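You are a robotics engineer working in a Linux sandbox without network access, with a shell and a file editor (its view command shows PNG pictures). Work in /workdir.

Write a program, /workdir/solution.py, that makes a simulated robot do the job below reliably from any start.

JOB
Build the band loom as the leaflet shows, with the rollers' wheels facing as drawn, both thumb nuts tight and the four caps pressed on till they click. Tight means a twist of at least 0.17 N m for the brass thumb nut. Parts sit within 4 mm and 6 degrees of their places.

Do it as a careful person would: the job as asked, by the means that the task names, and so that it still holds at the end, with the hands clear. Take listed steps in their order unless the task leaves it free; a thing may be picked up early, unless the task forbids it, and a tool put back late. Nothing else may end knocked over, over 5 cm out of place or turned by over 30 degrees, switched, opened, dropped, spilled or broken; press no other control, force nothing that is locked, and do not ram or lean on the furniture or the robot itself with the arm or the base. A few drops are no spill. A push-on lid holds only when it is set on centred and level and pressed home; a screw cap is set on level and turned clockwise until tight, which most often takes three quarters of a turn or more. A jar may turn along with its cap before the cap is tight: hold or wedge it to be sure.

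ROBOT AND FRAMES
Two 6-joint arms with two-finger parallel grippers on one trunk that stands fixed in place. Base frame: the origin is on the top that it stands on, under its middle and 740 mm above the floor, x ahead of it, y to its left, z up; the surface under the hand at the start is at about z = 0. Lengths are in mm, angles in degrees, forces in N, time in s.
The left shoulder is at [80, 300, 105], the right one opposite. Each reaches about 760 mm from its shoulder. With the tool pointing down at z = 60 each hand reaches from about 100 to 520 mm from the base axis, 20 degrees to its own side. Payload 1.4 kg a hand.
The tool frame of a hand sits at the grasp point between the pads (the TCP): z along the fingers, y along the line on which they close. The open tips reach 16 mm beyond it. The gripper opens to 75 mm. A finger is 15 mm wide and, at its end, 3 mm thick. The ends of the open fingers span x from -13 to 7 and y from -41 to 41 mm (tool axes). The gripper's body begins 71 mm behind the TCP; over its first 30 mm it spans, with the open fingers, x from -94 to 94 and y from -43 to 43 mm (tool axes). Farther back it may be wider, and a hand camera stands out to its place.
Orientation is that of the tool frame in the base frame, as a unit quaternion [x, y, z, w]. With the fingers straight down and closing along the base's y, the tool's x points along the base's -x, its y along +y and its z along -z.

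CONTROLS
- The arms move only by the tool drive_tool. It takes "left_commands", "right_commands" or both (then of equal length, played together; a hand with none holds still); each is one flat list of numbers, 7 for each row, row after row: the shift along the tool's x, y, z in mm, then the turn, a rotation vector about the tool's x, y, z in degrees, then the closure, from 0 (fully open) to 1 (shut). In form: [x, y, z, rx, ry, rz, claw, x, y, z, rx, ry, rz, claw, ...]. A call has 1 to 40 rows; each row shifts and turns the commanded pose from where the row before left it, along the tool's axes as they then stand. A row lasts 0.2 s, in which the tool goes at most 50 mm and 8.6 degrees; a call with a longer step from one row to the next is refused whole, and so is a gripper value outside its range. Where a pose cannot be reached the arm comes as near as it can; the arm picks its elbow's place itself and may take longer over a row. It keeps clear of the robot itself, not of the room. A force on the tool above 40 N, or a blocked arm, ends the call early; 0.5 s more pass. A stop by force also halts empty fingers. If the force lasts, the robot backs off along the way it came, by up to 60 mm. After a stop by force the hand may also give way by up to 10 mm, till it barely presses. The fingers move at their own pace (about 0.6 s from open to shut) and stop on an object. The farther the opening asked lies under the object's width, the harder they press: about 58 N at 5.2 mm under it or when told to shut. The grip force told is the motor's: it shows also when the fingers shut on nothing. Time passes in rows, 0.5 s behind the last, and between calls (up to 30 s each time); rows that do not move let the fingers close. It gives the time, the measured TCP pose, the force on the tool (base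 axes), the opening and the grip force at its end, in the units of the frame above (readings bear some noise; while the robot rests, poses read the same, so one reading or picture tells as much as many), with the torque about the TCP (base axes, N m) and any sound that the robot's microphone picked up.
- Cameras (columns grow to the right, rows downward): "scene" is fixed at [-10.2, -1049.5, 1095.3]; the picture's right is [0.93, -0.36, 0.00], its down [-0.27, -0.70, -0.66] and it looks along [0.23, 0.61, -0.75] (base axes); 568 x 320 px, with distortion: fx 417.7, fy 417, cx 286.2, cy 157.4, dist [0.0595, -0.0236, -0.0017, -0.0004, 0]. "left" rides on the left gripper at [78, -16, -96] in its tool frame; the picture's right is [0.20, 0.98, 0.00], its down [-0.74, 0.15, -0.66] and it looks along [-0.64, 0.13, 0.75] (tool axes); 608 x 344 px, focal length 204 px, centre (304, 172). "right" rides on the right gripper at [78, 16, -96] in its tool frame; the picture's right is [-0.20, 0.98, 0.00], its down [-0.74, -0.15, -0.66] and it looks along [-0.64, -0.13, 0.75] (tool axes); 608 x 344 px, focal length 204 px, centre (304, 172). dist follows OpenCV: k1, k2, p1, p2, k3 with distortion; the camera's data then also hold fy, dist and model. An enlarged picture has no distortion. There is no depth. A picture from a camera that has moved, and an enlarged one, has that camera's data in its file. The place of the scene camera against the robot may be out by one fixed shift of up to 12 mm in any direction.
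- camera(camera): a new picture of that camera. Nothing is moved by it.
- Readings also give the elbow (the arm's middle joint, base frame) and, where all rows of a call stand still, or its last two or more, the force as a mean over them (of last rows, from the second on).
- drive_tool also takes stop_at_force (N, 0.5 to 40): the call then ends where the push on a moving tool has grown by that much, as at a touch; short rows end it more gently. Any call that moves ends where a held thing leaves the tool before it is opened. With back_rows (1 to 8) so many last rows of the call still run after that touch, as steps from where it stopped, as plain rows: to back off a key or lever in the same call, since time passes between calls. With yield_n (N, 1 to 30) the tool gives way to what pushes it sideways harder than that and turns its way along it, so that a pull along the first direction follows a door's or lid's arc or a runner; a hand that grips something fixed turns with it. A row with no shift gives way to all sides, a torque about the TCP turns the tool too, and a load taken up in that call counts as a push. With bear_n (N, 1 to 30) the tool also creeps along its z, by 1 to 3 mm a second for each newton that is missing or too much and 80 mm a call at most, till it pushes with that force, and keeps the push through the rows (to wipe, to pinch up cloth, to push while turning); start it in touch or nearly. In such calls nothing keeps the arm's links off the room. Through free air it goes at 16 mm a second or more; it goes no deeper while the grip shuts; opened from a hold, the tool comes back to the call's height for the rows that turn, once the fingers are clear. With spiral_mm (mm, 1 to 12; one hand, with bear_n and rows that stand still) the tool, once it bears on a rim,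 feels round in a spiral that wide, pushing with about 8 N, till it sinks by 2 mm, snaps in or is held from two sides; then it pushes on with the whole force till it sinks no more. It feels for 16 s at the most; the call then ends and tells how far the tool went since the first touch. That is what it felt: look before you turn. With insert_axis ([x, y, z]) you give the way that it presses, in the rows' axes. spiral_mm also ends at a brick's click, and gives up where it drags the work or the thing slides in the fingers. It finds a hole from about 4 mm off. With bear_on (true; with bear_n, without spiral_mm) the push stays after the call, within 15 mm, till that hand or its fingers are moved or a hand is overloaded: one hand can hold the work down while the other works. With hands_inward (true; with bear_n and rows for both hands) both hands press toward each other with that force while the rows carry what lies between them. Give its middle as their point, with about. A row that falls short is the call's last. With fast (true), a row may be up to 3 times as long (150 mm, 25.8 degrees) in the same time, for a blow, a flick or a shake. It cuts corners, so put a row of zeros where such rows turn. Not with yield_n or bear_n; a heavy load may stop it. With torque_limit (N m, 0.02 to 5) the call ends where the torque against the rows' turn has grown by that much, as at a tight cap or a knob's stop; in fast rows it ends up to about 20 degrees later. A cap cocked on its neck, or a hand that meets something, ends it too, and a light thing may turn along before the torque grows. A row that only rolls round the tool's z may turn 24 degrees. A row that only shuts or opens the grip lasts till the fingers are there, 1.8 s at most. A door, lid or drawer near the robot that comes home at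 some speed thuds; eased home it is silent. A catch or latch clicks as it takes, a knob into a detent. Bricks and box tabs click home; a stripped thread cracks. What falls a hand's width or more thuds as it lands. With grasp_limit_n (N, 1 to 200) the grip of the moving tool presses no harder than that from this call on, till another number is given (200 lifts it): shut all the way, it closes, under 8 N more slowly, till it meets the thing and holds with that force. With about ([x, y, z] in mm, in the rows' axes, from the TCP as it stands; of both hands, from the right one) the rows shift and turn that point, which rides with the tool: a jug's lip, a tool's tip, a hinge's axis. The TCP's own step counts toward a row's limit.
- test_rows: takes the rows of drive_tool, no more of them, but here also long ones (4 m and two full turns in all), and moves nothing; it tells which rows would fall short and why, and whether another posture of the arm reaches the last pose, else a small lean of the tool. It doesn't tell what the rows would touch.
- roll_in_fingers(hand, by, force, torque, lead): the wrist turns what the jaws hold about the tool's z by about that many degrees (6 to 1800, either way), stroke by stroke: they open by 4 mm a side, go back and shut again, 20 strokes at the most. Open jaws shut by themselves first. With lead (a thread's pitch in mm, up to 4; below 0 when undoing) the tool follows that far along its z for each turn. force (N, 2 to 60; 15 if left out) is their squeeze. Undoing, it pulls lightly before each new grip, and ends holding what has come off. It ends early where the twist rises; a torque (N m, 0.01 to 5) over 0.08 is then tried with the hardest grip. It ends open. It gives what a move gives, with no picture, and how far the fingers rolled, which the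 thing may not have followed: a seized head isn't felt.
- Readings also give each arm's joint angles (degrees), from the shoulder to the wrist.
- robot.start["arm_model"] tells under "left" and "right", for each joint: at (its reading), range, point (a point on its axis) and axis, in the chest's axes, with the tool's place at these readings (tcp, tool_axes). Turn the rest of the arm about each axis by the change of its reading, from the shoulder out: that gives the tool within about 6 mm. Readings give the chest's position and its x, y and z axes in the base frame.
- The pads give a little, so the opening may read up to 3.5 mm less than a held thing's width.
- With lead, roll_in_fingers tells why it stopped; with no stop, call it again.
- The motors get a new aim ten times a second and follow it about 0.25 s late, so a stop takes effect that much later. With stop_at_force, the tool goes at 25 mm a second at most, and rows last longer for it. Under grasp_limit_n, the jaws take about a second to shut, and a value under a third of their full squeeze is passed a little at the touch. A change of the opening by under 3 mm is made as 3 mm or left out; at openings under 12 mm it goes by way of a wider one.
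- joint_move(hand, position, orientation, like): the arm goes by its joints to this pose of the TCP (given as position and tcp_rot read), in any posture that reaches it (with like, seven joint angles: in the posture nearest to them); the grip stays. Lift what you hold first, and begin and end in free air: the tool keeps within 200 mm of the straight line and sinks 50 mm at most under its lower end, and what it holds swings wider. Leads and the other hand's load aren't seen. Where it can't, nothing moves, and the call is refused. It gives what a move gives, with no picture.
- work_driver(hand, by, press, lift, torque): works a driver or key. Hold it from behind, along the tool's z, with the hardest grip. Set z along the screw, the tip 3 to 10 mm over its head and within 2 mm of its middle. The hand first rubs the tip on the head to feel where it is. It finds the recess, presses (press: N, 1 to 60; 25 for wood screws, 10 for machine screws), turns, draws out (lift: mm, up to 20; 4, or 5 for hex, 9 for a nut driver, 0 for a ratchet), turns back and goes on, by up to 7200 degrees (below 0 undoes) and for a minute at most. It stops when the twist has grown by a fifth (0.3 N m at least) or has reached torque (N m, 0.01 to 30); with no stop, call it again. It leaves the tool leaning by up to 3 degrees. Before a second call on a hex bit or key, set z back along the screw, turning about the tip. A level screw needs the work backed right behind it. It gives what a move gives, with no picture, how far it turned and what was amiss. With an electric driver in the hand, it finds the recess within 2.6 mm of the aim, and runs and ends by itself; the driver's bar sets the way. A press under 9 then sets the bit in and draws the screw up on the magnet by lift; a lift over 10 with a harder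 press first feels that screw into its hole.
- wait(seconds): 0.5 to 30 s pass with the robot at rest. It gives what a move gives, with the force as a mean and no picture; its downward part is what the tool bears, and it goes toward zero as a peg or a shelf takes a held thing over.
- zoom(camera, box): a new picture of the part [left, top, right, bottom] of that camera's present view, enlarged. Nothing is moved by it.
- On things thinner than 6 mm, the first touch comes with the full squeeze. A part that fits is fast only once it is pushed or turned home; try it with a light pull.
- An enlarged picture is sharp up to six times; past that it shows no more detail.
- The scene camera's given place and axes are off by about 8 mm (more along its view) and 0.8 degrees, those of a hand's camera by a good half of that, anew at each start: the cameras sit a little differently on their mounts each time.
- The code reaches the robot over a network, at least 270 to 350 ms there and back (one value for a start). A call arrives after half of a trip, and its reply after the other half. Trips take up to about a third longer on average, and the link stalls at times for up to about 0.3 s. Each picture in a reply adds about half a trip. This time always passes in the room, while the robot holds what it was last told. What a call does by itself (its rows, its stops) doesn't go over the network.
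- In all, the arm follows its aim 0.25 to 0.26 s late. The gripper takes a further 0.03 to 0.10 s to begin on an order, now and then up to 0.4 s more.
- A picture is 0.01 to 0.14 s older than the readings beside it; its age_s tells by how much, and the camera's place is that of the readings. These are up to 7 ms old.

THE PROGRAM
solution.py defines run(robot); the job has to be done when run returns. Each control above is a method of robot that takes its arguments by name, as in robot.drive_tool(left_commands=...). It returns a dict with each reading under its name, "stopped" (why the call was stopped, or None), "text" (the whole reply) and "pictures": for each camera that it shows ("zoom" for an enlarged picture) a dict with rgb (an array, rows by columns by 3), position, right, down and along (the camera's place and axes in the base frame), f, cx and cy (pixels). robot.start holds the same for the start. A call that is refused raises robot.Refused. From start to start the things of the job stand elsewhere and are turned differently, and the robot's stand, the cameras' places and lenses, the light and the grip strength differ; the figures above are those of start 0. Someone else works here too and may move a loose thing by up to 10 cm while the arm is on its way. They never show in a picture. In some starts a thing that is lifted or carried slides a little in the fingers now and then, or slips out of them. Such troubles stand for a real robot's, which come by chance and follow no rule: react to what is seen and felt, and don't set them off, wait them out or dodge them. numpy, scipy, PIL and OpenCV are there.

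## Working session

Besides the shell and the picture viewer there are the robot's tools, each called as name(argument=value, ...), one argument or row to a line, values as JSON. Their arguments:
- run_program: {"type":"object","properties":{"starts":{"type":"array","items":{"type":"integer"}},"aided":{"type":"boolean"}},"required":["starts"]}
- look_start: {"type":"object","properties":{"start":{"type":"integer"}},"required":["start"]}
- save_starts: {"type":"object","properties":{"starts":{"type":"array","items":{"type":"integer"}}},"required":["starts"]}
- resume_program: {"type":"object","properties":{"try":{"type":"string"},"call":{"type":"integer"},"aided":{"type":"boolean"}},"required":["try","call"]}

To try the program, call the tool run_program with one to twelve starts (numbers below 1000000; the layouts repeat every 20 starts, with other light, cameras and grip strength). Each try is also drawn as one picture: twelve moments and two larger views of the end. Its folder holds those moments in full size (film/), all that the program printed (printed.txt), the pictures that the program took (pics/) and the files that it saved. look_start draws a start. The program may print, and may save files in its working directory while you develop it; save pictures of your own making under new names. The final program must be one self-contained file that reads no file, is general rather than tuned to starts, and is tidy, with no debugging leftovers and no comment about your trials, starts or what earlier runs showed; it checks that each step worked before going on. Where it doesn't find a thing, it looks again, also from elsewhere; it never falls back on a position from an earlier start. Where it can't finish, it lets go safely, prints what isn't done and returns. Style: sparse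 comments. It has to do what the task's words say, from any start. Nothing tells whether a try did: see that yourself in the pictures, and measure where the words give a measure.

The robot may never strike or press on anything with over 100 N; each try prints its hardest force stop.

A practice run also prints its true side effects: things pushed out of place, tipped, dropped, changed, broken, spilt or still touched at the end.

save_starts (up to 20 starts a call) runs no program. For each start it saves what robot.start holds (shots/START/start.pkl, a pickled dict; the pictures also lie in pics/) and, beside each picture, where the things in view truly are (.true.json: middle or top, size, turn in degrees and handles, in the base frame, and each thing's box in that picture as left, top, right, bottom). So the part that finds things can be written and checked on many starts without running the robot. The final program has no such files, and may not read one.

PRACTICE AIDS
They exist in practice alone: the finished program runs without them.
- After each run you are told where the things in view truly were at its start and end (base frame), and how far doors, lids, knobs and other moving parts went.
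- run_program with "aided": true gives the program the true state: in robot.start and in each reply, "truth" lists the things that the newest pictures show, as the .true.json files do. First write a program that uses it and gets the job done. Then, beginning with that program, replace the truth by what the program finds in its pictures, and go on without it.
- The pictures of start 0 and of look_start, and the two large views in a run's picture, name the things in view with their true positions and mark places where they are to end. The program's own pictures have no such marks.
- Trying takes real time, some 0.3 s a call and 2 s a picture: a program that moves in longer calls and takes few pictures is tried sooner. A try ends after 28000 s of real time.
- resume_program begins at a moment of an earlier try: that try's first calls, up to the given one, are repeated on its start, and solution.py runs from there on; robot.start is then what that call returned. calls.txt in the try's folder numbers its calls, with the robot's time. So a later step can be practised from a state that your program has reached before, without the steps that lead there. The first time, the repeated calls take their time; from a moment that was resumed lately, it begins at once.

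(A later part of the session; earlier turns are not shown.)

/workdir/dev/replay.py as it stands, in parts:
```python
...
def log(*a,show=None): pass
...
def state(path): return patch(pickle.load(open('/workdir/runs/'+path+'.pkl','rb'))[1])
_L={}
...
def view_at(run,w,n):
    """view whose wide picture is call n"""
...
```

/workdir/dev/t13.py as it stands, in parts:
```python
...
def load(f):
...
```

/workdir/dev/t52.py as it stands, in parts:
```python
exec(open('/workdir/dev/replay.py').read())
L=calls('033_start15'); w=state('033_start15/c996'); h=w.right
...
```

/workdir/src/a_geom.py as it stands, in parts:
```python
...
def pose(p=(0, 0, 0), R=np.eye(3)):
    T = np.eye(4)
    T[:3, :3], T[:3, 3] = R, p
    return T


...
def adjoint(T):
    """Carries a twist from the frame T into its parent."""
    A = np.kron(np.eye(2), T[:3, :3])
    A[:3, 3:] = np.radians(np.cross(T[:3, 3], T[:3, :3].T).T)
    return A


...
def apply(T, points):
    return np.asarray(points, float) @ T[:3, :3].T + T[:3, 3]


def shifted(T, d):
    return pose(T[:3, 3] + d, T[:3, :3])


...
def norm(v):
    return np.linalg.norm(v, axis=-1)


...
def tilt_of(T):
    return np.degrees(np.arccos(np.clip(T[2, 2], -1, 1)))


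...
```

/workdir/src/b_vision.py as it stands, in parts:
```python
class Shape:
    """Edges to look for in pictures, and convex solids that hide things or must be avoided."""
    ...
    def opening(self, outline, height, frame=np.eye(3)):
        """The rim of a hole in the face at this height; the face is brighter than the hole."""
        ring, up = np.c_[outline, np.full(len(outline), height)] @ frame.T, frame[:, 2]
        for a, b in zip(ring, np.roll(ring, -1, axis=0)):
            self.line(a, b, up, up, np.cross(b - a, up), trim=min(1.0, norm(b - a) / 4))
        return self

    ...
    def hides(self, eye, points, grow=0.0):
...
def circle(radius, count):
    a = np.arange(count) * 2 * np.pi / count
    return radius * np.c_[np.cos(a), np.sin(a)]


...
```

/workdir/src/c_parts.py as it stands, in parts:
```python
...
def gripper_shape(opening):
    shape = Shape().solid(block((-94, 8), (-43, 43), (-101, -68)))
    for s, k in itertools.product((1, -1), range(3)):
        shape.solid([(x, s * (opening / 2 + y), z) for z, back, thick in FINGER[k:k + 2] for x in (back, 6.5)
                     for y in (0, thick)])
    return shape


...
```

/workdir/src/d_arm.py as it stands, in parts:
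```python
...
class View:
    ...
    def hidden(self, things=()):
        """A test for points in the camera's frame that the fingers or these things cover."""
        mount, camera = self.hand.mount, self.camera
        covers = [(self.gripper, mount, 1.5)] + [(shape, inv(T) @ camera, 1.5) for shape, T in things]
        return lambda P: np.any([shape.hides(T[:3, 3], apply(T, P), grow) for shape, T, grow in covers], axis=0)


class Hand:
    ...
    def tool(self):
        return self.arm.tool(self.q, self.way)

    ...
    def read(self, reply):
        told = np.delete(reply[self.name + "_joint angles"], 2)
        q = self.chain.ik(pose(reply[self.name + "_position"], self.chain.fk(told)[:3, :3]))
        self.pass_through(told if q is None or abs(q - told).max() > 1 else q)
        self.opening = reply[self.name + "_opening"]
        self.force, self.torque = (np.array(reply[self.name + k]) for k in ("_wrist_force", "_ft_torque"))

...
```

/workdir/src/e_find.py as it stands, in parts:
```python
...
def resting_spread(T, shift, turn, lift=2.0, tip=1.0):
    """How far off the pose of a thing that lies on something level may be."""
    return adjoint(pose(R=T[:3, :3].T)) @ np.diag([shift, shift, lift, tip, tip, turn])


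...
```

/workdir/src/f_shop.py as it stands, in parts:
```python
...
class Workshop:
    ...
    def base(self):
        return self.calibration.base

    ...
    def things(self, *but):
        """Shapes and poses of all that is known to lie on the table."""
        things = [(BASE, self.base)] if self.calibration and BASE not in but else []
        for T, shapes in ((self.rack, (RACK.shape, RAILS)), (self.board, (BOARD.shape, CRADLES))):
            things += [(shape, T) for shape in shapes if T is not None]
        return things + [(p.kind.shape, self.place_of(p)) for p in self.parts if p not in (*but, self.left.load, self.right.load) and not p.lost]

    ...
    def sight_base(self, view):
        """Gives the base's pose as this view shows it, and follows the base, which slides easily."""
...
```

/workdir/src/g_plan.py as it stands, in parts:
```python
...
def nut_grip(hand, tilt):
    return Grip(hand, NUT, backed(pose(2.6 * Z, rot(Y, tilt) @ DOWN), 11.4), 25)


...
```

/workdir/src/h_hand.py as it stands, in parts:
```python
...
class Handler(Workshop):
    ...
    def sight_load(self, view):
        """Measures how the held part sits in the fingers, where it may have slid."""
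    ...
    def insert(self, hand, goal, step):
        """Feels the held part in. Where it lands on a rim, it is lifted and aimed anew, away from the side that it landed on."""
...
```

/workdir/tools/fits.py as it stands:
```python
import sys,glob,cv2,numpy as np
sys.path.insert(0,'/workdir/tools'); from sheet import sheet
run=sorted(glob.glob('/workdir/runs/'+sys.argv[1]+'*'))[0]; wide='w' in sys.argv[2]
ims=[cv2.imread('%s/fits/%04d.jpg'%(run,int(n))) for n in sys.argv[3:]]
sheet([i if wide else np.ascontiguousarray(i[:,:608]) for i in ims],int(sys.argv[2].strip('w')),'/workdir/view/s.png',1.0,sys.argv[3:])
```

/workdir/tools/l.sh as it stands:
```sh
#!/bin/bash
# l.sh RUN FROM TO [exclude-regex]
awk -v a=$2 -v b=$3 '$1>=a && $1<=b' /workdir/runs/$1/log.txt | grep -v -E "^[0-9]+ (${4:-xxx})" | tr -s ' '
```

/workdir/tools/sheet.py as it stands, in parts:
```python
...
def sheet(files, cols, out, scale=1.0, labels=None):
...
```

View /workdir/view/s.png

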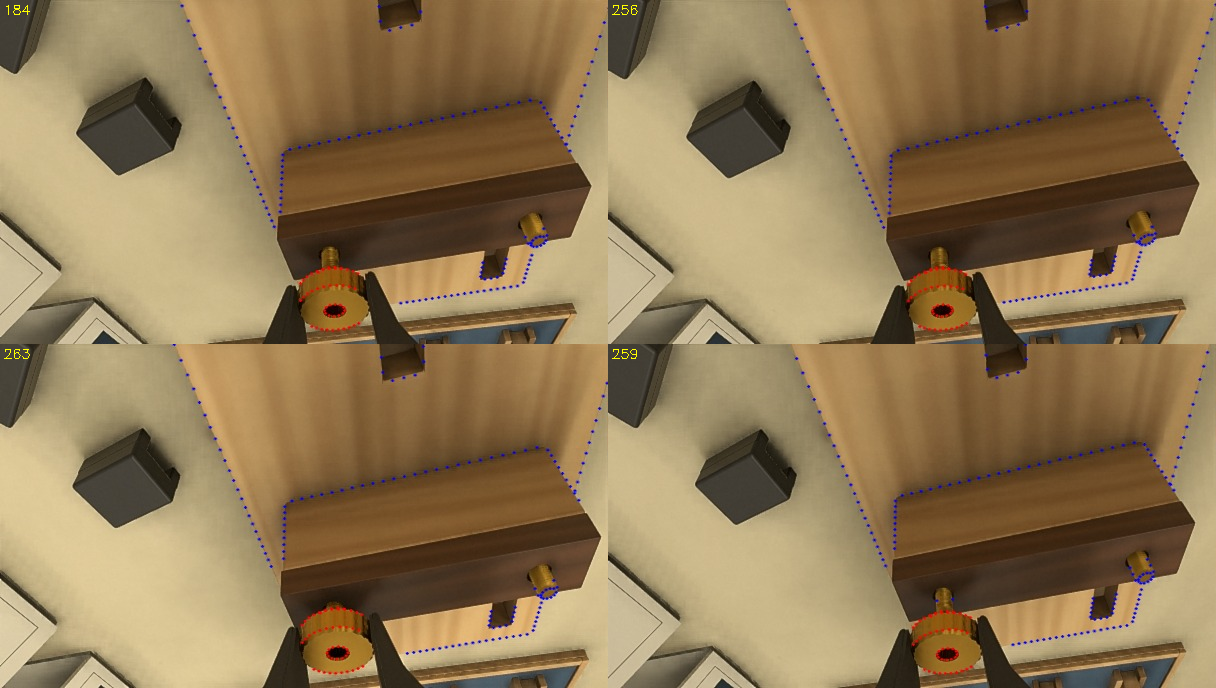

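```bash
cd /workdir && cat > dev/t53.py <<'EOF'
exec(open('/workdir/dev/replay.py').read())
import re
data=[]
for run in sorted(glob.glob('/workdir/runs/033_start*')):
    run=run.split('/')[-1]
    lines=[l.split() for l in open(f'/workdir/runs/{run}/log.txt')]
    cps=sorted(int(os.path.basename(f)[1:-4]) for f in glob.glob(f'/workdir/runs/{run}/c*.pkl'))
    done=[int(l[0]) for l in lines if l[1:3]==['DONE','nut']]
    for k,d in enumerate(done):
        ns=[int(l[0]) for l in lines if l[1:3]==['fitted','nut'] and int(l[0])<d and (k==0 or int(l[0])>done[0])]
        w=state(f'{run}/c{d}')
        part=min([p for p in w.parts if p.kind is NUT and p.goal is not None],key=lambda p:norm(p.goal[:2,3]-STUDS[k]))
        for n in (ns[2],ns[-1]):
            v=view_at(run,w,n); base=w.sight_base(v)
            h=float([l for l in open(f'/workdir/runs/{run}/log.txt') if l.startswith(f'{n} fitted nut')][0].replace('[',' ').split()[7])
            G=pose((*STUDS[k],h)); C=inv(v.camera)@base
            hid=v.hidden(w.things(part))
            data.append(dict(run=run,n=n,pics=v.pictures,C=C,G=G,last=n==ns[-1]))
            fit=Fit(v.pictures,NUT.shape,C@G,resting_spread(G,4,0.01,4,1.2),hid)
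            e=(inv(C)@fit.pose-G)[:3,3]; eye=inv(C)[:3,3]-G[:3,3]; u=eye*(1,1,0); u/=norm(u)
            print(run,n,v.hand.name,'toward cam %.2f side %.2f z %.2f elev %.0f dist %.0f score %.2f'%(e@u,e@np.cross(Z,u),e[2]+h,np.degrees(np.arcsin(eye[2]/norm(eye))),norm(eye),fit.score))
    _L.clear()
pickle.dump(data,open('/workdir/view/nuts.pkl','wb'))
EOF
python3 dev/t53.py
```

```text
033_start0 588 right toward cam 2.37 side -0.15 z 89.09 elev 47 dist 136 score 0.96
033_start0 716 right toward cam 2.11 side -0.01 z 83.72 elev 47 dist 136 score 1.00
033_start0 784 right toward cam 1.83 side -0.47 z 89.24 elev 54 dist 137 score 1.00
033_start0 871 right toward cam 1.75 side -0.48 z 84.11 elev 54 dist 137 score 1.00
033_start1 197 right toward cam 1.76 side 0.07 z 88.71 elev 46 dist 140 score 0.97
033_start1 309 right toward cam 2.04 side -0.10 z 83.89 elev 46 dist 142 score 0.97
033_start1 372 right toward cam 1.49 side -0.10 z 88.95 elev 54 dist 140 score 1.00
033_start1 451 right toward cam 1.49 side -0.33 z 84.09 elev 54 dist 141 score 1.00
033_start12 184 right toward cam 2.03 side -0.21 z 88.67 elev 47 dist 137 score 1.00
033_start12 315 right toward cam 1.95 side -0.23 z 83.96 elev 47 dist 137 score 1.00
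033_start12 379 right toward cam 1.44 side -0.21 z 88.91 elev 55 dist 137 score 1.00
033_start12 463 right toward cam 1.51 side -0.34 z 84.19 elev 55 dist 137 score 1.00
033_start15 169 right toward cam 1.20 side 0.02 z 88.46 elev 57 dist 132 score 1.00
033_start15 261 right toward cam 1.41 side 0.06 z 83.86 elev 57 dist 134 score 1.00
033_start15 323 right toward cam 1.03 side 0.03 z 88.27 elev 58 dist 133 score 0.99
033_start15 405 right toward cam 1.07 side 0.02 z 83.88 elev 57 dist 134 score 0.99
033_start17 173 right toward cam 1.53 side -0.02 z 88.68 elev 56 dist 143 score 0.97
033_start17 264 right toward cam 1.47 side 0.24 z 83.81 elev 55 dist 146 score 1.00
033_start17 328 right toward cam 1.66 side -0.35 z 89.00 elev 55 dist 146 score 0.99
033_start17 415 right toward cam 1.76 side -0.34 z 84.25 elev 55 dist 147 score 0.99
033_start18 288 left toward cam 1.93 side 0.42 z 89.05 elev 41 dist 135 score 0.99
033_start18 456 left toward cam 1.99 side 0.40 z 83.74 elev 41 dist 136 score 1.00
033_start18 692 left toward cam 2.12 side 0.28 z 88.97 elev 49 dist 134 score 1.00
033_start18 783 left toward cam 2.19 side 0.21 z 84.12 elev 49 dist 135 score 0.97
033_start19 182 right toward cam 1.74 side -0.29 z 88.92 elev 48 dist 133 score 1.00
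033_start19 267 right toward cam 1.92 side -0.23 z 83.95 elev 48 dist 134 score 0.97
033_start19 335 right toward cam 1.66 side -0.31 z 88.94 elev 55 dist 135 score 0.99
033_start19 445 right toward cam 1.54 side -0.40 z 83.77 elev 55 dist 134 score 1.00
033_start2 393 right toward cam 1.61 side -0.08 z 88.68 elev 55 dist 142 score 1.00
033_start2 467 right toward cam 1.71 side -0.07 z 84.32 elev 54 dist 143 score 1.00
033_start2 547 right toward cam 1.47 side -0.17 z 88.63 elev 55 dist 143 score 1.00
033_start2 624 right toward cam 1.65 side -0.26 z 84.38 elev 55 dist 144 score 1.00
033_start3 401 right toward cam 1.87 side 0.08 z 89.01 elev 48 dist 147 score 1.00
033_start3 494 right toward cam 1.97 side 0.09 z 84.00 elev 47 dist 148 score 1.00
033_start3 561 right toward cam 1.78 side -0.30 z 89.08 elev 55 dist 148 score 1.00
033_start3 650 right toward cam 1.94 side -0.27 z 84.41 elev 55 dist 148 score 1.00
033_start4 313 right toward cam 1.72 side -0.08 z 88.97 elev 56 dist 136 score 1.00
033_start4 399 right toward cam 1.74 side -0.02 z 84.06 elev 55 dist 138 score 1.00
033_start4 523 right toward cam 1.60 side -0.36 z 88.89 elev 56 dist 138 score 1.00
033_start4 609 right toward cam 1.55 side -0.38 z 83.94 elev 55 dist 139 score 1.00
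033_start6 183 right toward cam 1.76 side 0.12 z 89.19 elev 47 dist 137 score 0.99
033_start6 313 right toward cam 2.08 side -0.09 z 84.20 elev 46 dist 138 score 0.97
033_start6 381 right toward cam 1.28 side -0.08 z 88.44 elev 55 dist 137 score 1.00
033_start6 460 right toward cam 1.45 side -0.19 z 84.17 elev 54 dist 137 score 0.99
033_start7 355 right toward cam 1.61 side 0.01 z 88.91 elev 56 dist 142 score 0.96
033_start7 432 right toward cam 1.56 side -0.08 z 84.26 elev 55 dist 142 score 1.00
033_start7 524 right toward cam 1.15 side -0.08 z 88.42 elev 57 dist 141 score 1.00
033_start7 603 right toward cam 1.21 side -0.13 z 83.98 elev 56 dist 142 score 1.00
```

```bash
cd /workdir && cat > dev/t54.py <<'EOF'
exec(open('/workdir/dev/replay.py').read())
data=pickle.load(open('/workdir/view/nuts.pkl','rb'))
def mk(R,bev,low,top,hole): return Shape(2.0).rod(R,low,top,bevel=bev).rod(6.5,-6.5,low,rims=(True,False)).opening(circle(hole,12),top)
def ev(p):
    S=mk(*p); o=[]
    for d in data[::1]:
        C,G=d['C'],d['G']
        fit=Fit(d['pics'],S,C@G,resting_spread(G,4,0.01,4,1.2))
        P=inv(C)@fit.pose; e=(P-G)[:3,3]; eye=inv(C)[:3,3]-G[:3,3]; u=eye*(1,1,0); u/=norm(u)
        o.append((e@u,e@np.cross(Z,u),P[2,3] if d['last'] else np.nan,P[2,3] if not d['last'] else np.nan,fit.score,tilt_of(P)))
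    o=np.array(o); print(p,np.nanmean(o,0),np.nanstd(o,0),flush=True)
for p in [(12.4,.4,-1.3,6.5,3.4),(12.65,.4,-1.3,6.5,3.4),(12.65,.6,-1.3,6.5,3.4),(12.65,.2,-1.3,6.5,3.4),(12.65,.4,-1.6,6.5,3.4),(12.65,.4,-1.0,6.5,3.4),(12.65,.4,-1.3,6.5,3.6),(12.75,.5,-1.3,6.5,3.5)]: ev(p)
EOF
python3 dev/t54.py
```

```text
(12.4, 0.4, -1.3, 6.5, 3.4) [ 1.68 -0.11 84.05 88.84  0.99  0.21] [0.3  0.21 0.19 0.25 0.01 0.08]
(12.65, 0.4, -1.3, 6.5, 3.4) [ 0.3  -0.11 82.31 87.09  0.99  0.12] [0.22 0.21 0.17 0.32 0.01 0.07]
(12.65, 0.6, -1.3, 6.5, 3.4) [ 1.77 -0.09 84.19 89.02  0.97  0.15] [0.38 0.2  0.18 0.28 0.02 0.08]
(12.65, 0.2, -1.3, 6.5, 3.4) [-1.03 -0.12 80.57 85.36  0.99  0.12] [0.19 0.22 0.22 0.38 0.01 0.05]
(12.65, 0.4, -1.6, 6.5, 3.4) [-0.03 -0.11 81.97 86.76  0.99  0.19] [0.19 0.21 0.17 0.29 0.01 0.08]
(12.65, 0.4, -1.0, 6.5, 3.4) [ 0.63 -0.1  82.65 87.42  0.99  0.15] [0.27 0.21 0.17 0.34 0.01 0.06]
(12.65, 0.4, -1.3, 6.5, 3.6) [ 0.22 -0.11 82.18 86.98  0.99  0.12] [0.22 0.21 0.2  0.35 0.01 0.06]
(12.75, 0.5, -1.3, 6.5, 3.5) [ 0.43 -0.1  82.48 87.29  0.99  0.13] [0.25 0.21 0.18 0.34 0.01 0.07]
```

```bash
cd /workdir && cat > dev/t55.py <<'EOF'
exec(open('/workdir/dev/replay.py').read())
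import re
data=pickle.load(open('/workdir/view/nuts.pkl','rb'))
def mk(R,bev,low,top,hole): return Shape(2.0).rod(R,low,top,bevel=bev).rod(6.5,-6.5,low,rims=(True,False)).opening(circle(hole,12),top)
OLD,NEW=mk(12.4,.4,-1.3,6.5,3.4),mk(12.65,.4,-1.5,6.5,3.5)
o=[]
for d in data:
    C,G=d['C'],d['G']; r=[]
    for S,dz in ((OLD,0),(NEW,-1)):
        g=shifted(G,(dz+.3)*Z); P=inv(C)@Fit(d['pics'],S,C@g,resting_spread(G,1.2,0.01,3,1.2)).pose; r+=[P[2,3],norm((P-G)[:2,3])]
    o.append(r+[d['last']])
o=np.array(o); print(o[o[:,4]==1].mean(0),o[o[:,4]==1].std(0),o[o[:,4]==0].mean(0),(o[:,0]-o[:,2]).std())
for run in ['033_start%d'%k for k in (0,1,12,18,3,19,6,15)]:
    lines=[l.replace('[',' ').replace(']',' ').split() for l in open(f'/workdir/runs/{run}/log.txt')]
    cps=sorted(int(os.path.basename(f)[1:-4]) for f in glob.glob(f'/workdir/runs/{run}/c*.pkl'))
    cur=None; ev=[]
    for l in lines:
        if l[1]=='plan': cur=l[2]
        if l[1]=='sunk' and cur=='nut': ev.append((int(l[0]),float(l[2])))
    ev=[e for k,e in enumerate(ev) if e[1]<7.7 or k<1]
    for n,level in ev:
        w=state(f'{run}/c{max(c for c in cps if c<n)}'); k=sum(p.kind is NUT and p.goal is not None for p in w.parts)
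        v=view_at(run,w,n); h=v.hand; h.load=[p for p in w.parts if p.kind is NUT and p.goal is None][0]; h.hold=nut_grip(h,0)
        G=pose((*STUDS[k],83.2+level)); h.in_tool=inv(h.tool)@w.base@G; base=w.sight_base(v); h.in_tool=inv(h.tool)@base@G; h.in_tool[1,3]=0; s=''
        for S in (OLD,NEW):
            NUT.shape=S; w.sight_load(v); w.sight_load(v); P=inv(base)@h.tool@h.in_tool; e=(P-G)[:3,3]; u=(inv(base)@v.camera-G)[:3,3]*(1,1,0); u/=norm(u)
            s+=' | toward %.1f side %.1f z %.1f'%(e@u,e@np.cross(Z,u),P[2,3])
        print(run,n,level,s)
    _L.clear()
EOF
python3 dev/t55.py
```

```text
[83.55  1.33 82.    0.26  1.  ] [0.2  0.18 0.17 0.12 0.  ] [88.37  1.28 86.81  0.25  0.  ] 0.1881533460765581
033_start0 173 9.2  | toward -0.8 side -0.6 z 92.8 | toward -1.2 side -0.7 z 92.7
033_start0 566 7.11  | toward 2.1 side 0.4 z 89.6 | toward 1.6 side 0.3 z 89.1
033_start0 763 5.0  | toward 0.6 side -0.5 z 88.1 | toward 0.3 side -0.6 z 88.1
033_start1 154 9.2  | toward -0.1 side 0.7 z 92.5 | toward -0.8 side 0.7 z 91.9
033_start1 175 6.72  | toward 2.0 side 0.2 z 89.4 | toward 1.3 side 0.1 z 88.7
033_start1 349 6.25  | toward 1.3 side -0.3 z 89.3 | toward 0.5 side -0.3 z 88.3
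033_start12 154 9.2  | toward -0.5 side -0.5 z 92.8 | toward -1.2 side -0.6 z 92.2
033_start12 161 6.65  | toward 1.8 side 0.4 z 89.4 | toward 1.0 side 0.3 z 88.6
033_start12 356 6.41  | toward 1.2 side -0.1 z 89.3 | toward 0.4 side -0.2 z 88.3
033_start18 184 9.2  | toward -0.7 side -0.3 z 93.2 | toward -1.3 side -0.4 z 92.8
033_start18 263 7.31  | toward 2.4 side 0.4 z 89.7 | toward 2.1 side 0.3 z 89.6
033_start18 667 7.09  | toward 2.1 side -0.2 z 89.5 | toward 1.7 side -0.2 z 89.2
033_start3 221 9.2  | toward 0.1 side -0.7 z 93.1 | toward -0.7 side -0.7 z 92.4
033_start3 377 6.91  | toward 2.5 side 0.2 z 89.4 | toward 2.0 side 0.1 z 89.0
033_start3 538 6.53  | toward 1.4 side -0.1 z 89.6 | toward 0.6 side -0.2 z 88.5
033_start19 152 9.2  | toward 0.1 side -0.6 z 92.9 | toward -0.8 side -0.6 z 92.1
033_start19 160 6.94  | toward 2.2 side 0.2 z 89.7 | toward 1.4 side 0.2 z 89.0
033_start19 313 6.54  | toward 1.4 side -0.2 z 89.5 | toward 0.5 side -0.3 z 88.4
033_start6 160 6.7  | toward 1.9 side 0.4 z 89.5 | toward 1.1 side 0.3 z 88.8
033_start6 358 6.29  | toward 1.1 side -0.1 z 89.2 | toward 0.1 side -0.1 z 87.9
033_start15 146 6.12  | toward 1.1 side 0.2 z 89.2 | toward 0.3 side 0.1 z 88.1
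033_start15 301 6.16  | toward 0.9 side -0.0 z 89.1 | toward 0.0 side -0.1 z 87.8
```

```bash
cd /workdir && tools/l.sh 033_start0 990 1062 "sight|steer" | cut -c1-110; python3 tools/fits.py 033_start0 1w 1024 1090
```

```text
990 fitted post 0.92 102 [-135.1 -45.97 53.74 -0.13 -0.34 -0.37]
990 DONE post
990 plan post [284. 83. 54.] ('right', 'final', 2.7, 16, 12)
996 part post 0.98 104 0.99 [ 1.64 -0.38 -0.12 -0.22 0.03 0.01]
1000 part post 0.99 103 0.99 [ 0.41 1.05 -0.34 -0.09 0.06 -0.16]
1007 shut 11.2 [ 0.19 -1.01 0.82 0.21 0.02 -0.13]
1010 load 1.0 72 [-0.2 0.29 0.81 -0.28 -0.96 0.03]
1015 load 0.97 67 [ 1.8 0.42 1.76 0.57 2.38 -0.03]
1015 off [ 1.38 -2.74 64.16 1.04 -2.45 -0.15]
1018 load 0.99 67 [ 0.05 0.02 0.18 0.18 0.15 -0.05]
1018 off [-2.16 -2.95 21.05 -0.57 -0.52 -0.05]
1021 load 0.97 67 [-0.05 0. 0.05 0.03 -0.11 0.21]
1021 off [ 0.01 -0.19 22.77 -0.31 -0.09 -0.11]
1022 sink 22.77 12.92 0.95 [0.5 0.2 2.1]
1023 sink 12.92 3.94 2.47 [ 1.5 -0.5 2.5]
1024 sink 3.94 2.22 2.37 [ 2.2 -1.3 8.7]
1026 load 0.91 35 [ 0.03 -0.04 -0.09 0.09 0.12 -0.05]
1026 off [ 1.02 -0.18 2.87 0.36 -0.31 -0.11]
1026 sunk 2.86 [0.07 0.41 0. ]
1029 load 0.94 35 [-0.03 0. 0.13 -0.09 0.04 0.04]
1029 off [ 1. -0.13 3.17 0.17 -0.29 -0.15]
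1030 sink 3.16 2.04 2.13 [ 1.2 -0.8 7. ]
1032 load 1.0 34 [-1.04 -0.01 -1.94 -0.01 -0.04 -0. ]
1032 off [ 0.57 -0.1 4.92 0.18 -0.25 -0.08]
1032 sunk 4.92 [0.1 0.57 0. ]
1035 load 0.97 35 [ 0.77 0.05 1.38 0.06 -0.92 -0.01]
1035 off [ 0.83 -0.1 4.11 0.06 0.69 0.04]
1036 sink 4.11 3.28 2.22 [ 3.8 -1.8 7.8]
1038 load 0.94 35 [ 0.06 -0.02 0.02 0.09 0.05 -0.05]
1038 off [ 0.35 0.05 3.72 0.08 -0.22 -0.23]
1038 sunk 3.72 [0.06 0.61 0. ]
1041 load 0.94 35 [ 0.09 -0.03 0.05 0.13 0.13 -0.06]
1041 off [ 0.41 0.44 4.03 -0.36 -0.33 -0.1 ]
1042 sink 4.03 3.23 2.45 [ 2.5 -1.8 6.1]
1044 load 1.0 35 [-0.08 -0. -0.07 0. -0.08 0.01]
1044 off [ 0.36 0.27 3.76 -0.01 -0.3 -0.18]
1044 sunk 3.76 [-0.05 0.63 0. ]
1047 load 0.94 35 [-0. -0.01 -0.03 0.05 -0.08 -0.02]
1047 off [ 0.34 0.49 4. -0.34 -0.19 -0.09]
1048 sink 3.99 3.27 2.93 [ 4.9 -3. 5.8]
1050 load 0.94 34 [ 0.09 -0.03 0.5 -0.12 0.53 0.04]
1050 off [ 0.36 0.28 3.26 -0.16 -0.76 -0.32]
1050 sunk 3.26 [-0.15 0.66 0. ]
1053 load 0.97 35 [-0.96 -0.03 -1.76 -0.03 0.51 -0.01]
1053 off [-0.03 0.4 5.68 -0.38 -1.22 -0.2 ]
1054 sink 5.68 4.47 3.93 [ 3.3 -1.5 5.3]
1056 load 0.94 35 [-0.27 0.04 -0.12 -0.2 -0.33 0.1 ]
1056 off [ 0.03 0.04 5.5 -0.07 -0.55 -0.33]
1056 sunk 5.5 [-0.13 0.55 0. ]
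1059 load 0.94 36 [ 0.12 -0.04 -0.03 0.06 0.1 -0.06]
1059 off [ 0.12 -0.02 7.82 -0.15 -0.58 -0.13]
1060 sink 7.82 5.24 3.01 [ 3.6 -0.8 3.8]
1061 sink 5.24 4.49 3.59 [ 4. -1.2 5.3][ WARN:0@0.010] global loadsave.cpp:275 findDecoder imread_('/workdir/runs/033_start0/fits/1024.jpg'): can't open/read file: check file path/integrity
Traceback (most recent call last):
  File "/workdir/tools/fits.py", line 5, in <module>
    sheet([i if wide else np.ascontiguousarray(i[:,:608]) for i in ims],int(sys.argv[2].strip('w')),'/workdir/view/s.png',1.0,sys.argv[3:])
    ~~~~~^^^^^^^^^^^^^^^^^^^^^^^^^^^^^^^^^^^^^^^^^^^^^^^^^^^^^^^^^^^^^^^^^^^^^^^^^^^^^^^^^^^^^^^^^^^^^^^^^^^^^^^^^^^^^^^^^^^^^^^^^^^^^^^^^^
  File "/workdir/tools/sheet.py", line 5, in sheet
    h=max(i.shape[0] for i in ims); w=max(i.shape[1] for i in ims)
  File "/workdir/tools/sheet.py", line 5, in <genexpr>
    h=max(i.shape[0] for i in ims); w=max(i.shape[1] for i in ims)
          ^^^^^^^
AttributeError: 'NoneType' object has no attribute 'shape'
```

```bash
cd /workdir && python3 tools/fits.py 033_start0 1w 1026 1056; tools/l.sh 033_start0 1062 1170 "sight|steer|  sink|off|sunk" | cut -c1-110 | head -20
```

```text
1063 load 0.94 35 [ 0.85 0.05 1.43 0.12 -0.95 -0.03]
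1066 load 0.97 36 [ 0.04 -0.01 -0.08 0.2 -0.17 -0.08]
1069 load 0.94 36 [ 0.04 -0.01 0.07 0.01 0.09 -0.01]
1072 load 1.0 36 [-0.08 0. -0.02 -0.02 -0.04 0.02]
1075 load 0.97 36 [-0.06 0.01 0.04 -0.11 -0.11 0.03]
1078 load 0.97 37 [ 0.01 -0.01 -0. 0.02 0.02 -0.02]
1081 load 1.0 36 [-0.11 0.02 -0. -0.03 -0.12 0.02]
1084 load 0.97 39 [ 0.08 -0. -0.05 0.03 0.06 -0.1 ]
1087 load 0.97 37 [-0.07 0.02 0.04 -0.04 -0.05 0.01]
1090 load 0.91 43 [-0.01 0.02 0.1 -0.06 0.07 -0.02]
1095 load 0.97 35 [-0.17 0.02 -0.23 -0.03 -0.4 -0.01]
1098 load 0.94 36 [ 0.06 -0.02 0.08 0.01 0.06 -0.04]
1101 load 0.94 35 [-0.03 0.01 0.04 -0. -0.02 -0.02]
1104 load 0.97 37 [ 0.11 -0.04 -0.01 0.16 0.24 -0.09]
1107 load 1.0 36 [-0.14 0.03 -0.02 -0.12 -0.23 0.05]
1110 load 0.95 37 [ 0.08 -0.02 -0.01 0.05 0.02 -0.05]
1114 load 0.97 36 [-0.07 0.01 0.02 -0.01 -0.03 0.01]
1117 load 0.95 38 [ 0.03 -0.01 -0.03 0.06 0.03 -0.04]
1120 load 0.95 37 [-0.06 0.01 0.07 -0.05 -0.05 0.01]
1123 load 0.98 41 [ 0.03 -0.02 0.01 -0.01 0.03 -0.01]
```

View /workdir/view/s.png

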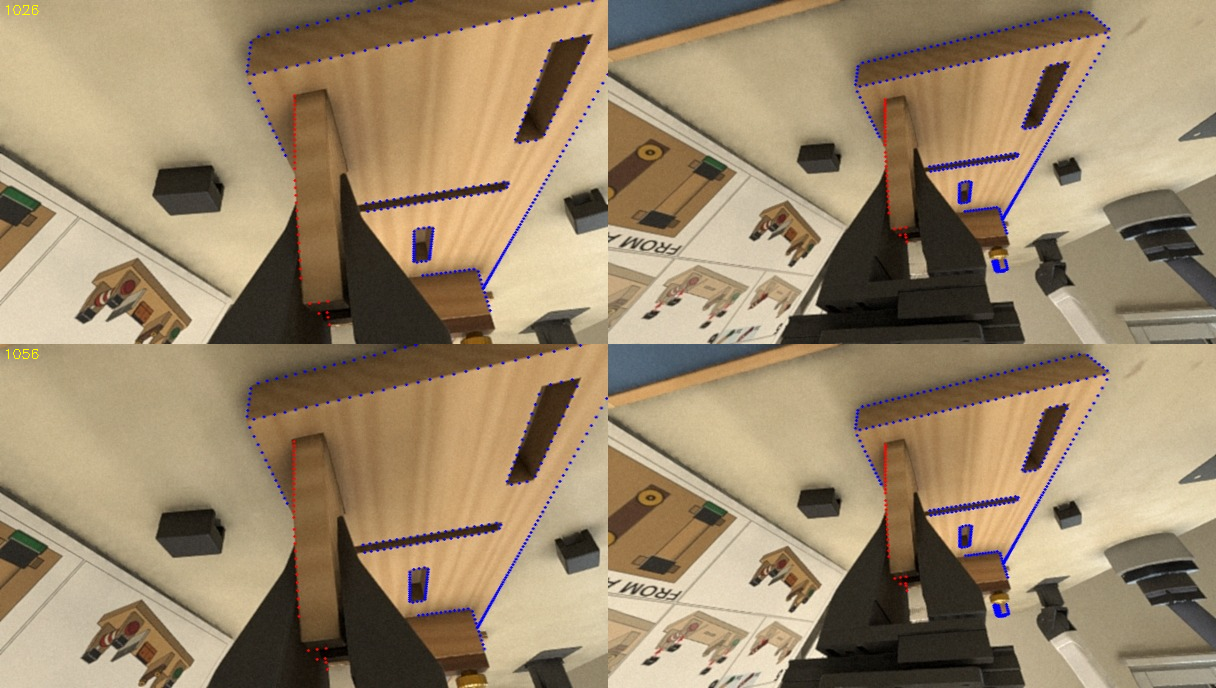

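```bash
cd /workdir && tools/l.sh 033_start7 1140 1180 "steer|  sink|load" | cut -c1-120; echo; tools/l.sh 033_start1 1108 1140 "steer|  sink|load" | cut -c1-120; echo; tools/l.sh 033_start17 1085 1172 "steer|sight" | cut -c1-120
```

```text
1141 part card pack 0.98 46 0.9 [-1.38 0.35 -0.3 -0.2 -0.07 0.03]
1145 part card pack 0.95 55 0.91 [ 0.12 -0.2 0.15 -0.08 -0.08 -0.1 ]
1152 shut 11.2 [ 0.4 0.06 0.53 -0.06 0.07 0.08]
1160 sight left 0.97 119 [ 0.3 0.58 0.29 0.12 0.05 -0.3 ]
1160 off [ 1.55 -1.76 57.45 0.51 1.02 0.43]
1163 sight left 0.97 64 [ 0.54 0.51 0.3 -0. 0.03 0.14]
1163 off [-1.18 -2.8 17.68 0.02 3.76 -0.06]
1166 sight left 0.74 111 [-2.17 -5.75 6.54 -0.15 -0.88 -0.65]
1166 sight left 0.96 50 [ 0.52 0.07 0.4 0. -0.16 -0.2 ]
1166 sight left 0.94 49 [ 0.38 -0.12 0.58 0.01 -0.1 -0.12]
1166 TROUBLE the base is not where it was
1172 base left 0.91 279 [0.85, 0.69, 0.29, 0.3, 0.31, 0.29, 0.26, 0.25, 0.25, 0.26]

1108 part card pack 0.97 60 0.87 [-1.53 0.49 -0.99 -0.14 0.25 0.04]
1112 part card pack 0.93 60 0.88 [ 0.11 0.12 -0.31 0.03 0.04 -0. ]
1119 shut 11.0 [-0.03 -0.14 0.62 0.02 0.06 0.03]
1127 sight left 0.98 130 [ 1.32 -1.63 0.78 0.03 0.04 -0.25]
1127 off [-1.67 2.13 53.93 0.08 1.52 0.52]
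1130 sight left 0.98 54 [-0.16 0.24 1.49 -0.06 -0.14 -0.01]
1130 sight left 0.98 54 [-0.15 0.25 1.48 -0.06 -0.14 -0.02]
1130 sight left 0.98 54 [-0.17 0.21 1.52 -0.07 -0.13 -0. ]
1130 TROUBLE the base is not where it was
1136 base left 0.87 614 [0.86, 0.77, 0.64, 0.7, 0.39, 0.38, 0.35, 0.4, 0.41, 0.43]

1087 part card pack 0.97 91 0.94 [-0.75 0.48 -0.29 0.11 0.09 0.07]
1094 shut 11.0 [ 1.09 0.26 0.37 -0.05 0.14 0.09]
1097 load 0.94 48 [-1.38 -0.05 -0.38 0.21 -0.13 -0. ]
1102 load 0.94 48 [-0.05 -0.04 0.03 -0.04 -0.04 0.13]
1102 off [ 3.11 -3.68 48.27 -1.08 -0.5 0. ]
1105 load 0.96 48 [ 0.14 0.01 -0.18 -0.04 0.1 0.08]
1105 off [ 0.37 -1.49 21.57 -0.19 -0.47 -0.05]
1108 load 0.98 49 [-0.06 -0.03 0.12 -0. 0.13 0.02]
1108 off [ 0.56 -1.41 22.12 -0.35 -0.47 -0.03]
1111 load 0.96 48 [ 0.04 0.05 -0.04 -0.15 -0.01 -0.01]
1111 off [ 0.2 -0.04 22.06 -0.23 -0.27 0.48]
1112 sink 22.06 13.21 1.03 [ 0.2 -0.3 0.9]
1113 sink 13.21 5.06 1.16 [0. 0.3 2.1]
1114 sink 5.06 -0.14 1.02 [1.5 0.4 7.4]
1115 sink -0.14 -0.18 1.06 [2.8 0.6 7.6]
1117 load 0.94 16 [ 0.07 -0.01 -0.5 -0.04 -2.96 0.04]
1117 off [ 0.34 0.44 0.6 -0.05 3.21 -0.13]
1117 sunk 0.6 [-0.18 0.13 0. ]
1122 fitted card pack 0.98 42 [ 9. 1.43 32.13 -0.22 0.24 0.26]
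1122 TROUBLE the card pack does not sit right
1126 plan card pack [ 327. -196. 32.] ('right', 'final', 4.4, 9, 12)
1130 part card pack 1.0 57 0.84 [ 5.35 -0.79 1.31 -0.1 0.07 0.07]
1134 part card pack 0.93 43 0.85 [-0.39 0.15 0.62 -0.09 -0.44 -0.26]
1140 shut 11.0 [-0.3 -0.68 -0.58 0.11 -0.13 -0.04]
1145 load 0.87 53 [ 1.19 -0.24 -0.54 -0.35 0.58 -0.13]
1150 load 0.96 53 [ 0.12 0.05 -0.47 -0.07 0.02 0.04]
1150 off [-3.7 -0.23 49.27 -0.01 0.03 -0.19]
1153 load 0.96 53 [ 0.25 0.08 -0.32 0.05 -0.15 0.01]
1153 off [-1.54 -1.83 21.19 -0.31 -0.13 0.34]
1156 load 0.98 52 [ 0.04 -0.09 0.08 0.15 -0.19 0.14]
1156 off [-0.42 0.45 23.87 -0.43 -0.23 0.1 ]
1157 sink 23.87 12.94 1.0 [3.3 1.9 1.1]
1158 sink 12.94 1.38 0.72 [0.6 0.6 1.5]
1159 sink 1.38 -1.28 0.62 [1.2 0.2 7.4]
1161 load 0.92 26 [ 0.29 -0.03 -0.16 -0.04 -1.39 0.11]
1161 off [ 0.19 0.06 -0.82 -0.05 -1.32 0.04]
1161 sunk -0.82 [-0.02 0.08 0. ]
1166 fitted card pack 0.91 56 [ 7.87 0.15 34.74 0. 0.09 0.03]
1166 DONE card pack
```

```bash
cd /workdir && python3 - <<'EOF'
import sys,cv2,numpy as np
sys.path.insert(0,'/workdir/tools'); from sheet import sheet
ims=[cv2.imread('/workdir/runs/%s/fits/%04d.jpg'%a) for a in (('033_start7',1163),('033_start1',1130),('033_start17',1122))]
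sheet(ims,1,'/workdir/view/s.png',1.0,['7','1','17'])
EOF
```

```text
(no output)
```

View /workdir/view/s.png

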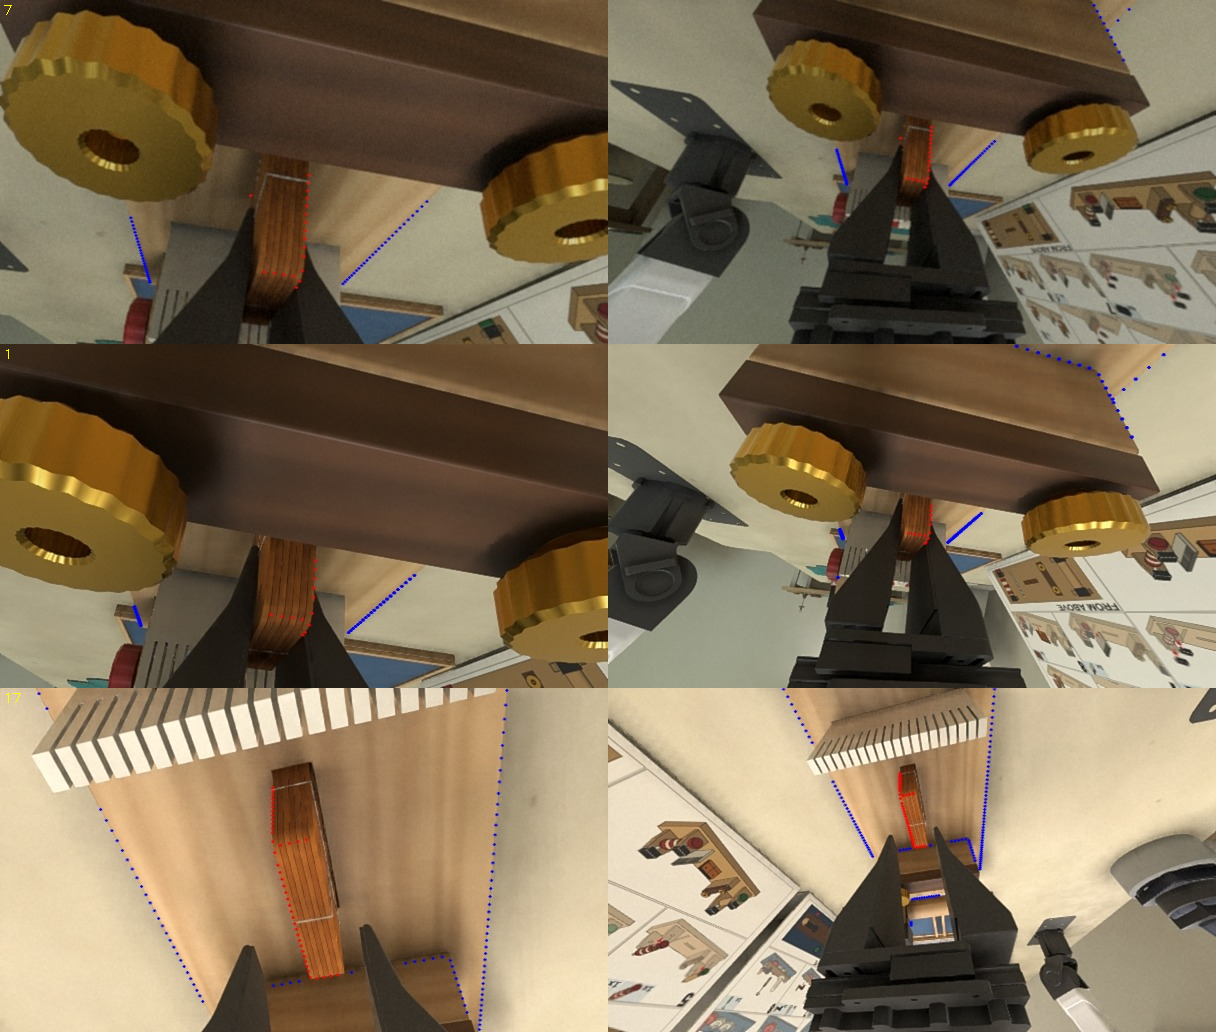

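```bash
cd /workdir && cat > dev/t56.py <<'EOF'
exec(open('/workdir/dev/replay.py').read())
held=[]
for run in sorted(os.path.basename(r) for r in glob.glob('/workdir/runs/033_start*')):
    lines=[l.replace('[',' ').replace(']',' ').split() for l in open(f'/workdir/runs/{run}/log.txt')]
    cps=sorted(int(os.path.basename(f)[1:-4]) for f in glob.glob(f'/workdir/runs/{run}/c*.pkl'))
    cur=None; ev=[]
    for l in lines:
        if l[1]=='plan': cur=l[2]
        if l[1]=='sunk' and cur=='nut' and float(l[2])<7.7: ev.append((int(l[0]),float(l[2])))
    for n,level in ev:
        w=state(f'{run}/c{max(c for c in cps if c<n)}'); k=sum(p.kind is NUT and p.goal is not None for p in w.parts)
        v=view_at(run,w,n); h=v.hand; h.load=[p for p in w.parts if p.kind is NUT and p.goal is None][0]
        G=pose((*STUDS[k],88.5)); h.in_tool=inv(h.tool)@w.base@G; base=w.sight_base(v)
        held.append(dict(pics=v.pictures,C=inv(v.camera)@base,G=G,mount=h.mount,opening=round(h.opening),run=run))
    _L.clear()
pickle.dump(held,open('/workdir/view/held.pkl','wb'))
EOF
python3 dev/t56.py; cat > dev/t57.py <<'EOF'
exec(open('/workdir/dev/replay.py').read())
data=pickle.load(open('/workdir/view/nuts.pkl','rb'))[1::2]; held=pickle.load(open('/workdir/view/held.pkl','rb'))
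def mk(R,bev,low,hole,lb=None):
    lb=bev if lb is None else lb
    S=Shape(2.0).rod(R,low,6.5,bevel=bev,rims=(False,True)); S.edges=np.r_[S.edges,Shape(2.0).rod(R,low,6.5,bevel=lb,rims=(True,False)).edges]
    return S.rod(6.5,-6.5,low,rims=(True,False)).opening(circle(hole,12),6.5)
def err(d,fit):
    P=inv(d['C'])@fit.pose; e=(P-d['G'])[:3,3]; eye=inv(d['C'])[:3,3]-d['G'][:3,3]; u=eye*(1,1,0); u/=norm(u)
    return e@u,P[2,3],fit.score,np.degrees(np.arcsin(eye[2]/norm(eye))),P[:3,2]@u*57
def ev(p):
    S=mk(*p); a=np.array([err(d,Fit(d['pics'],S,d['C']@d['G'],resting_spread(d['G'],4,0.01,4,1.2))) for d in data]); b=[]
    for d in held:
        T=d['mount']@d['C']@d['G']; g=gripper_shape(d['opening']); hid=lambda P:g.hides(d['mount'][:3,3],apply(d['mount'],P),1.5)
        for _ in range(2):
            fit=Fit(d['pics'],S,inv(d['mount'])@T,adjoint(inv(T))@np.diag([4,.5,4,.7,2,.7]),hid); T=d['mount']@fit.pose
        b.append(err(d,fit))
    b=np.array(b); low=b[:,3]<50
    print(p,'free',a[:,:3].mean(0),a[:,0].std().round(2),'held low',b[low].mean(0)[[0,1,2,4]],b[low,0].std().round(2),'high',b[~low].mean(0)[[0,1,2,4]],b[~low,0].std().round(2),flush=True)
for p in eval(sys.argv[1]): ev(p)
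EOF
python3 dev/t57.py "[(12.4,.4,-1.3,3.4),(12.65,.4,-1.5,3.5),(12.65,.4,-1.9,3.5),(12.65,.4,-1.5,3.5,0.),(12.65,.2,-1.3,3.5),(12.5,.2,-1.5,3.5),(12.5,.2,-1.9,3.5),(12.5,.3,-1.5,3.5,0),(12.5,.3,-1.5,3.8,0)]"
```

```text
(12.4, 0.4, -1.3, 3.4) free [ 1.72 84.05  0.99] 0.29 held low [ 2.42 89.8   0.96  0.62] 0.88 high [ 1.36 89.49  0.98  0.18] 0.23
(12.65, 0.4, -1.5, 3.5) free [ 0.06 82.02  0.99] 0.18 held low [ 0.8  88.43  0.96  0.27] 0.63 high [-0.1  87.56  0.98 -0.01] 0.25
(12.65, 0.4, -1.9, 3.5) free [-0.4  81.55  1.  ] 0.15 held low [-0.39 87.54  0.95  0.64] 0.51 high [-0.8  86.74  0.98  0.52] 0.27
(12.65, 0.4, -1.5, 3.5, 0.0) free [-1.26 80.61  0.98] 0.26 held low [-1.83 86.4   0.95  1.13] 0.38 high [-2.26 85.01  0.97  1.68] 0.33
(12.65, 0.2, -1.3, 3.5) free [-1.04 80.52  1.  ] 0.17 held low [-0.41 87.31  0.96 -0.08] 0.61 high [-1.18 85.99  0.98 -0.25] 0.29
(12.5, 0.2, -1.5, 3.5) free [-0.4  81.39  1.  ] 0.16 held low [-0.42 87.38  0.95  0.39] 0.72 high [-0.9  86.44  0.98  0.25] 0.27
(12.5, 0.2, -1.9, 3.5) free [-0.78 80.99  0.99] 0.21 held low [-1.63 86.47  0.95  0.78] 0.5 high [-1.58 85.64  0.98  0.8 ] 0.33
(12.5, 0.3, -1.5, 3.5, 0) free [-0.72 81.19  0.98] 0.24 held low [-1.42 86.71  0.94  1.01] 0.53 high [-1.77 85.57  0.97  1.52] 0.33
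(12.5, 0.3, -1.5, 3.8, 0) free [-0.85 81.03  0.98] 0.28 held low [-0.45 87.7   0.85 -1.14] 1.01 high [-1.82 85.49  0.97  1.03] 0.4
```

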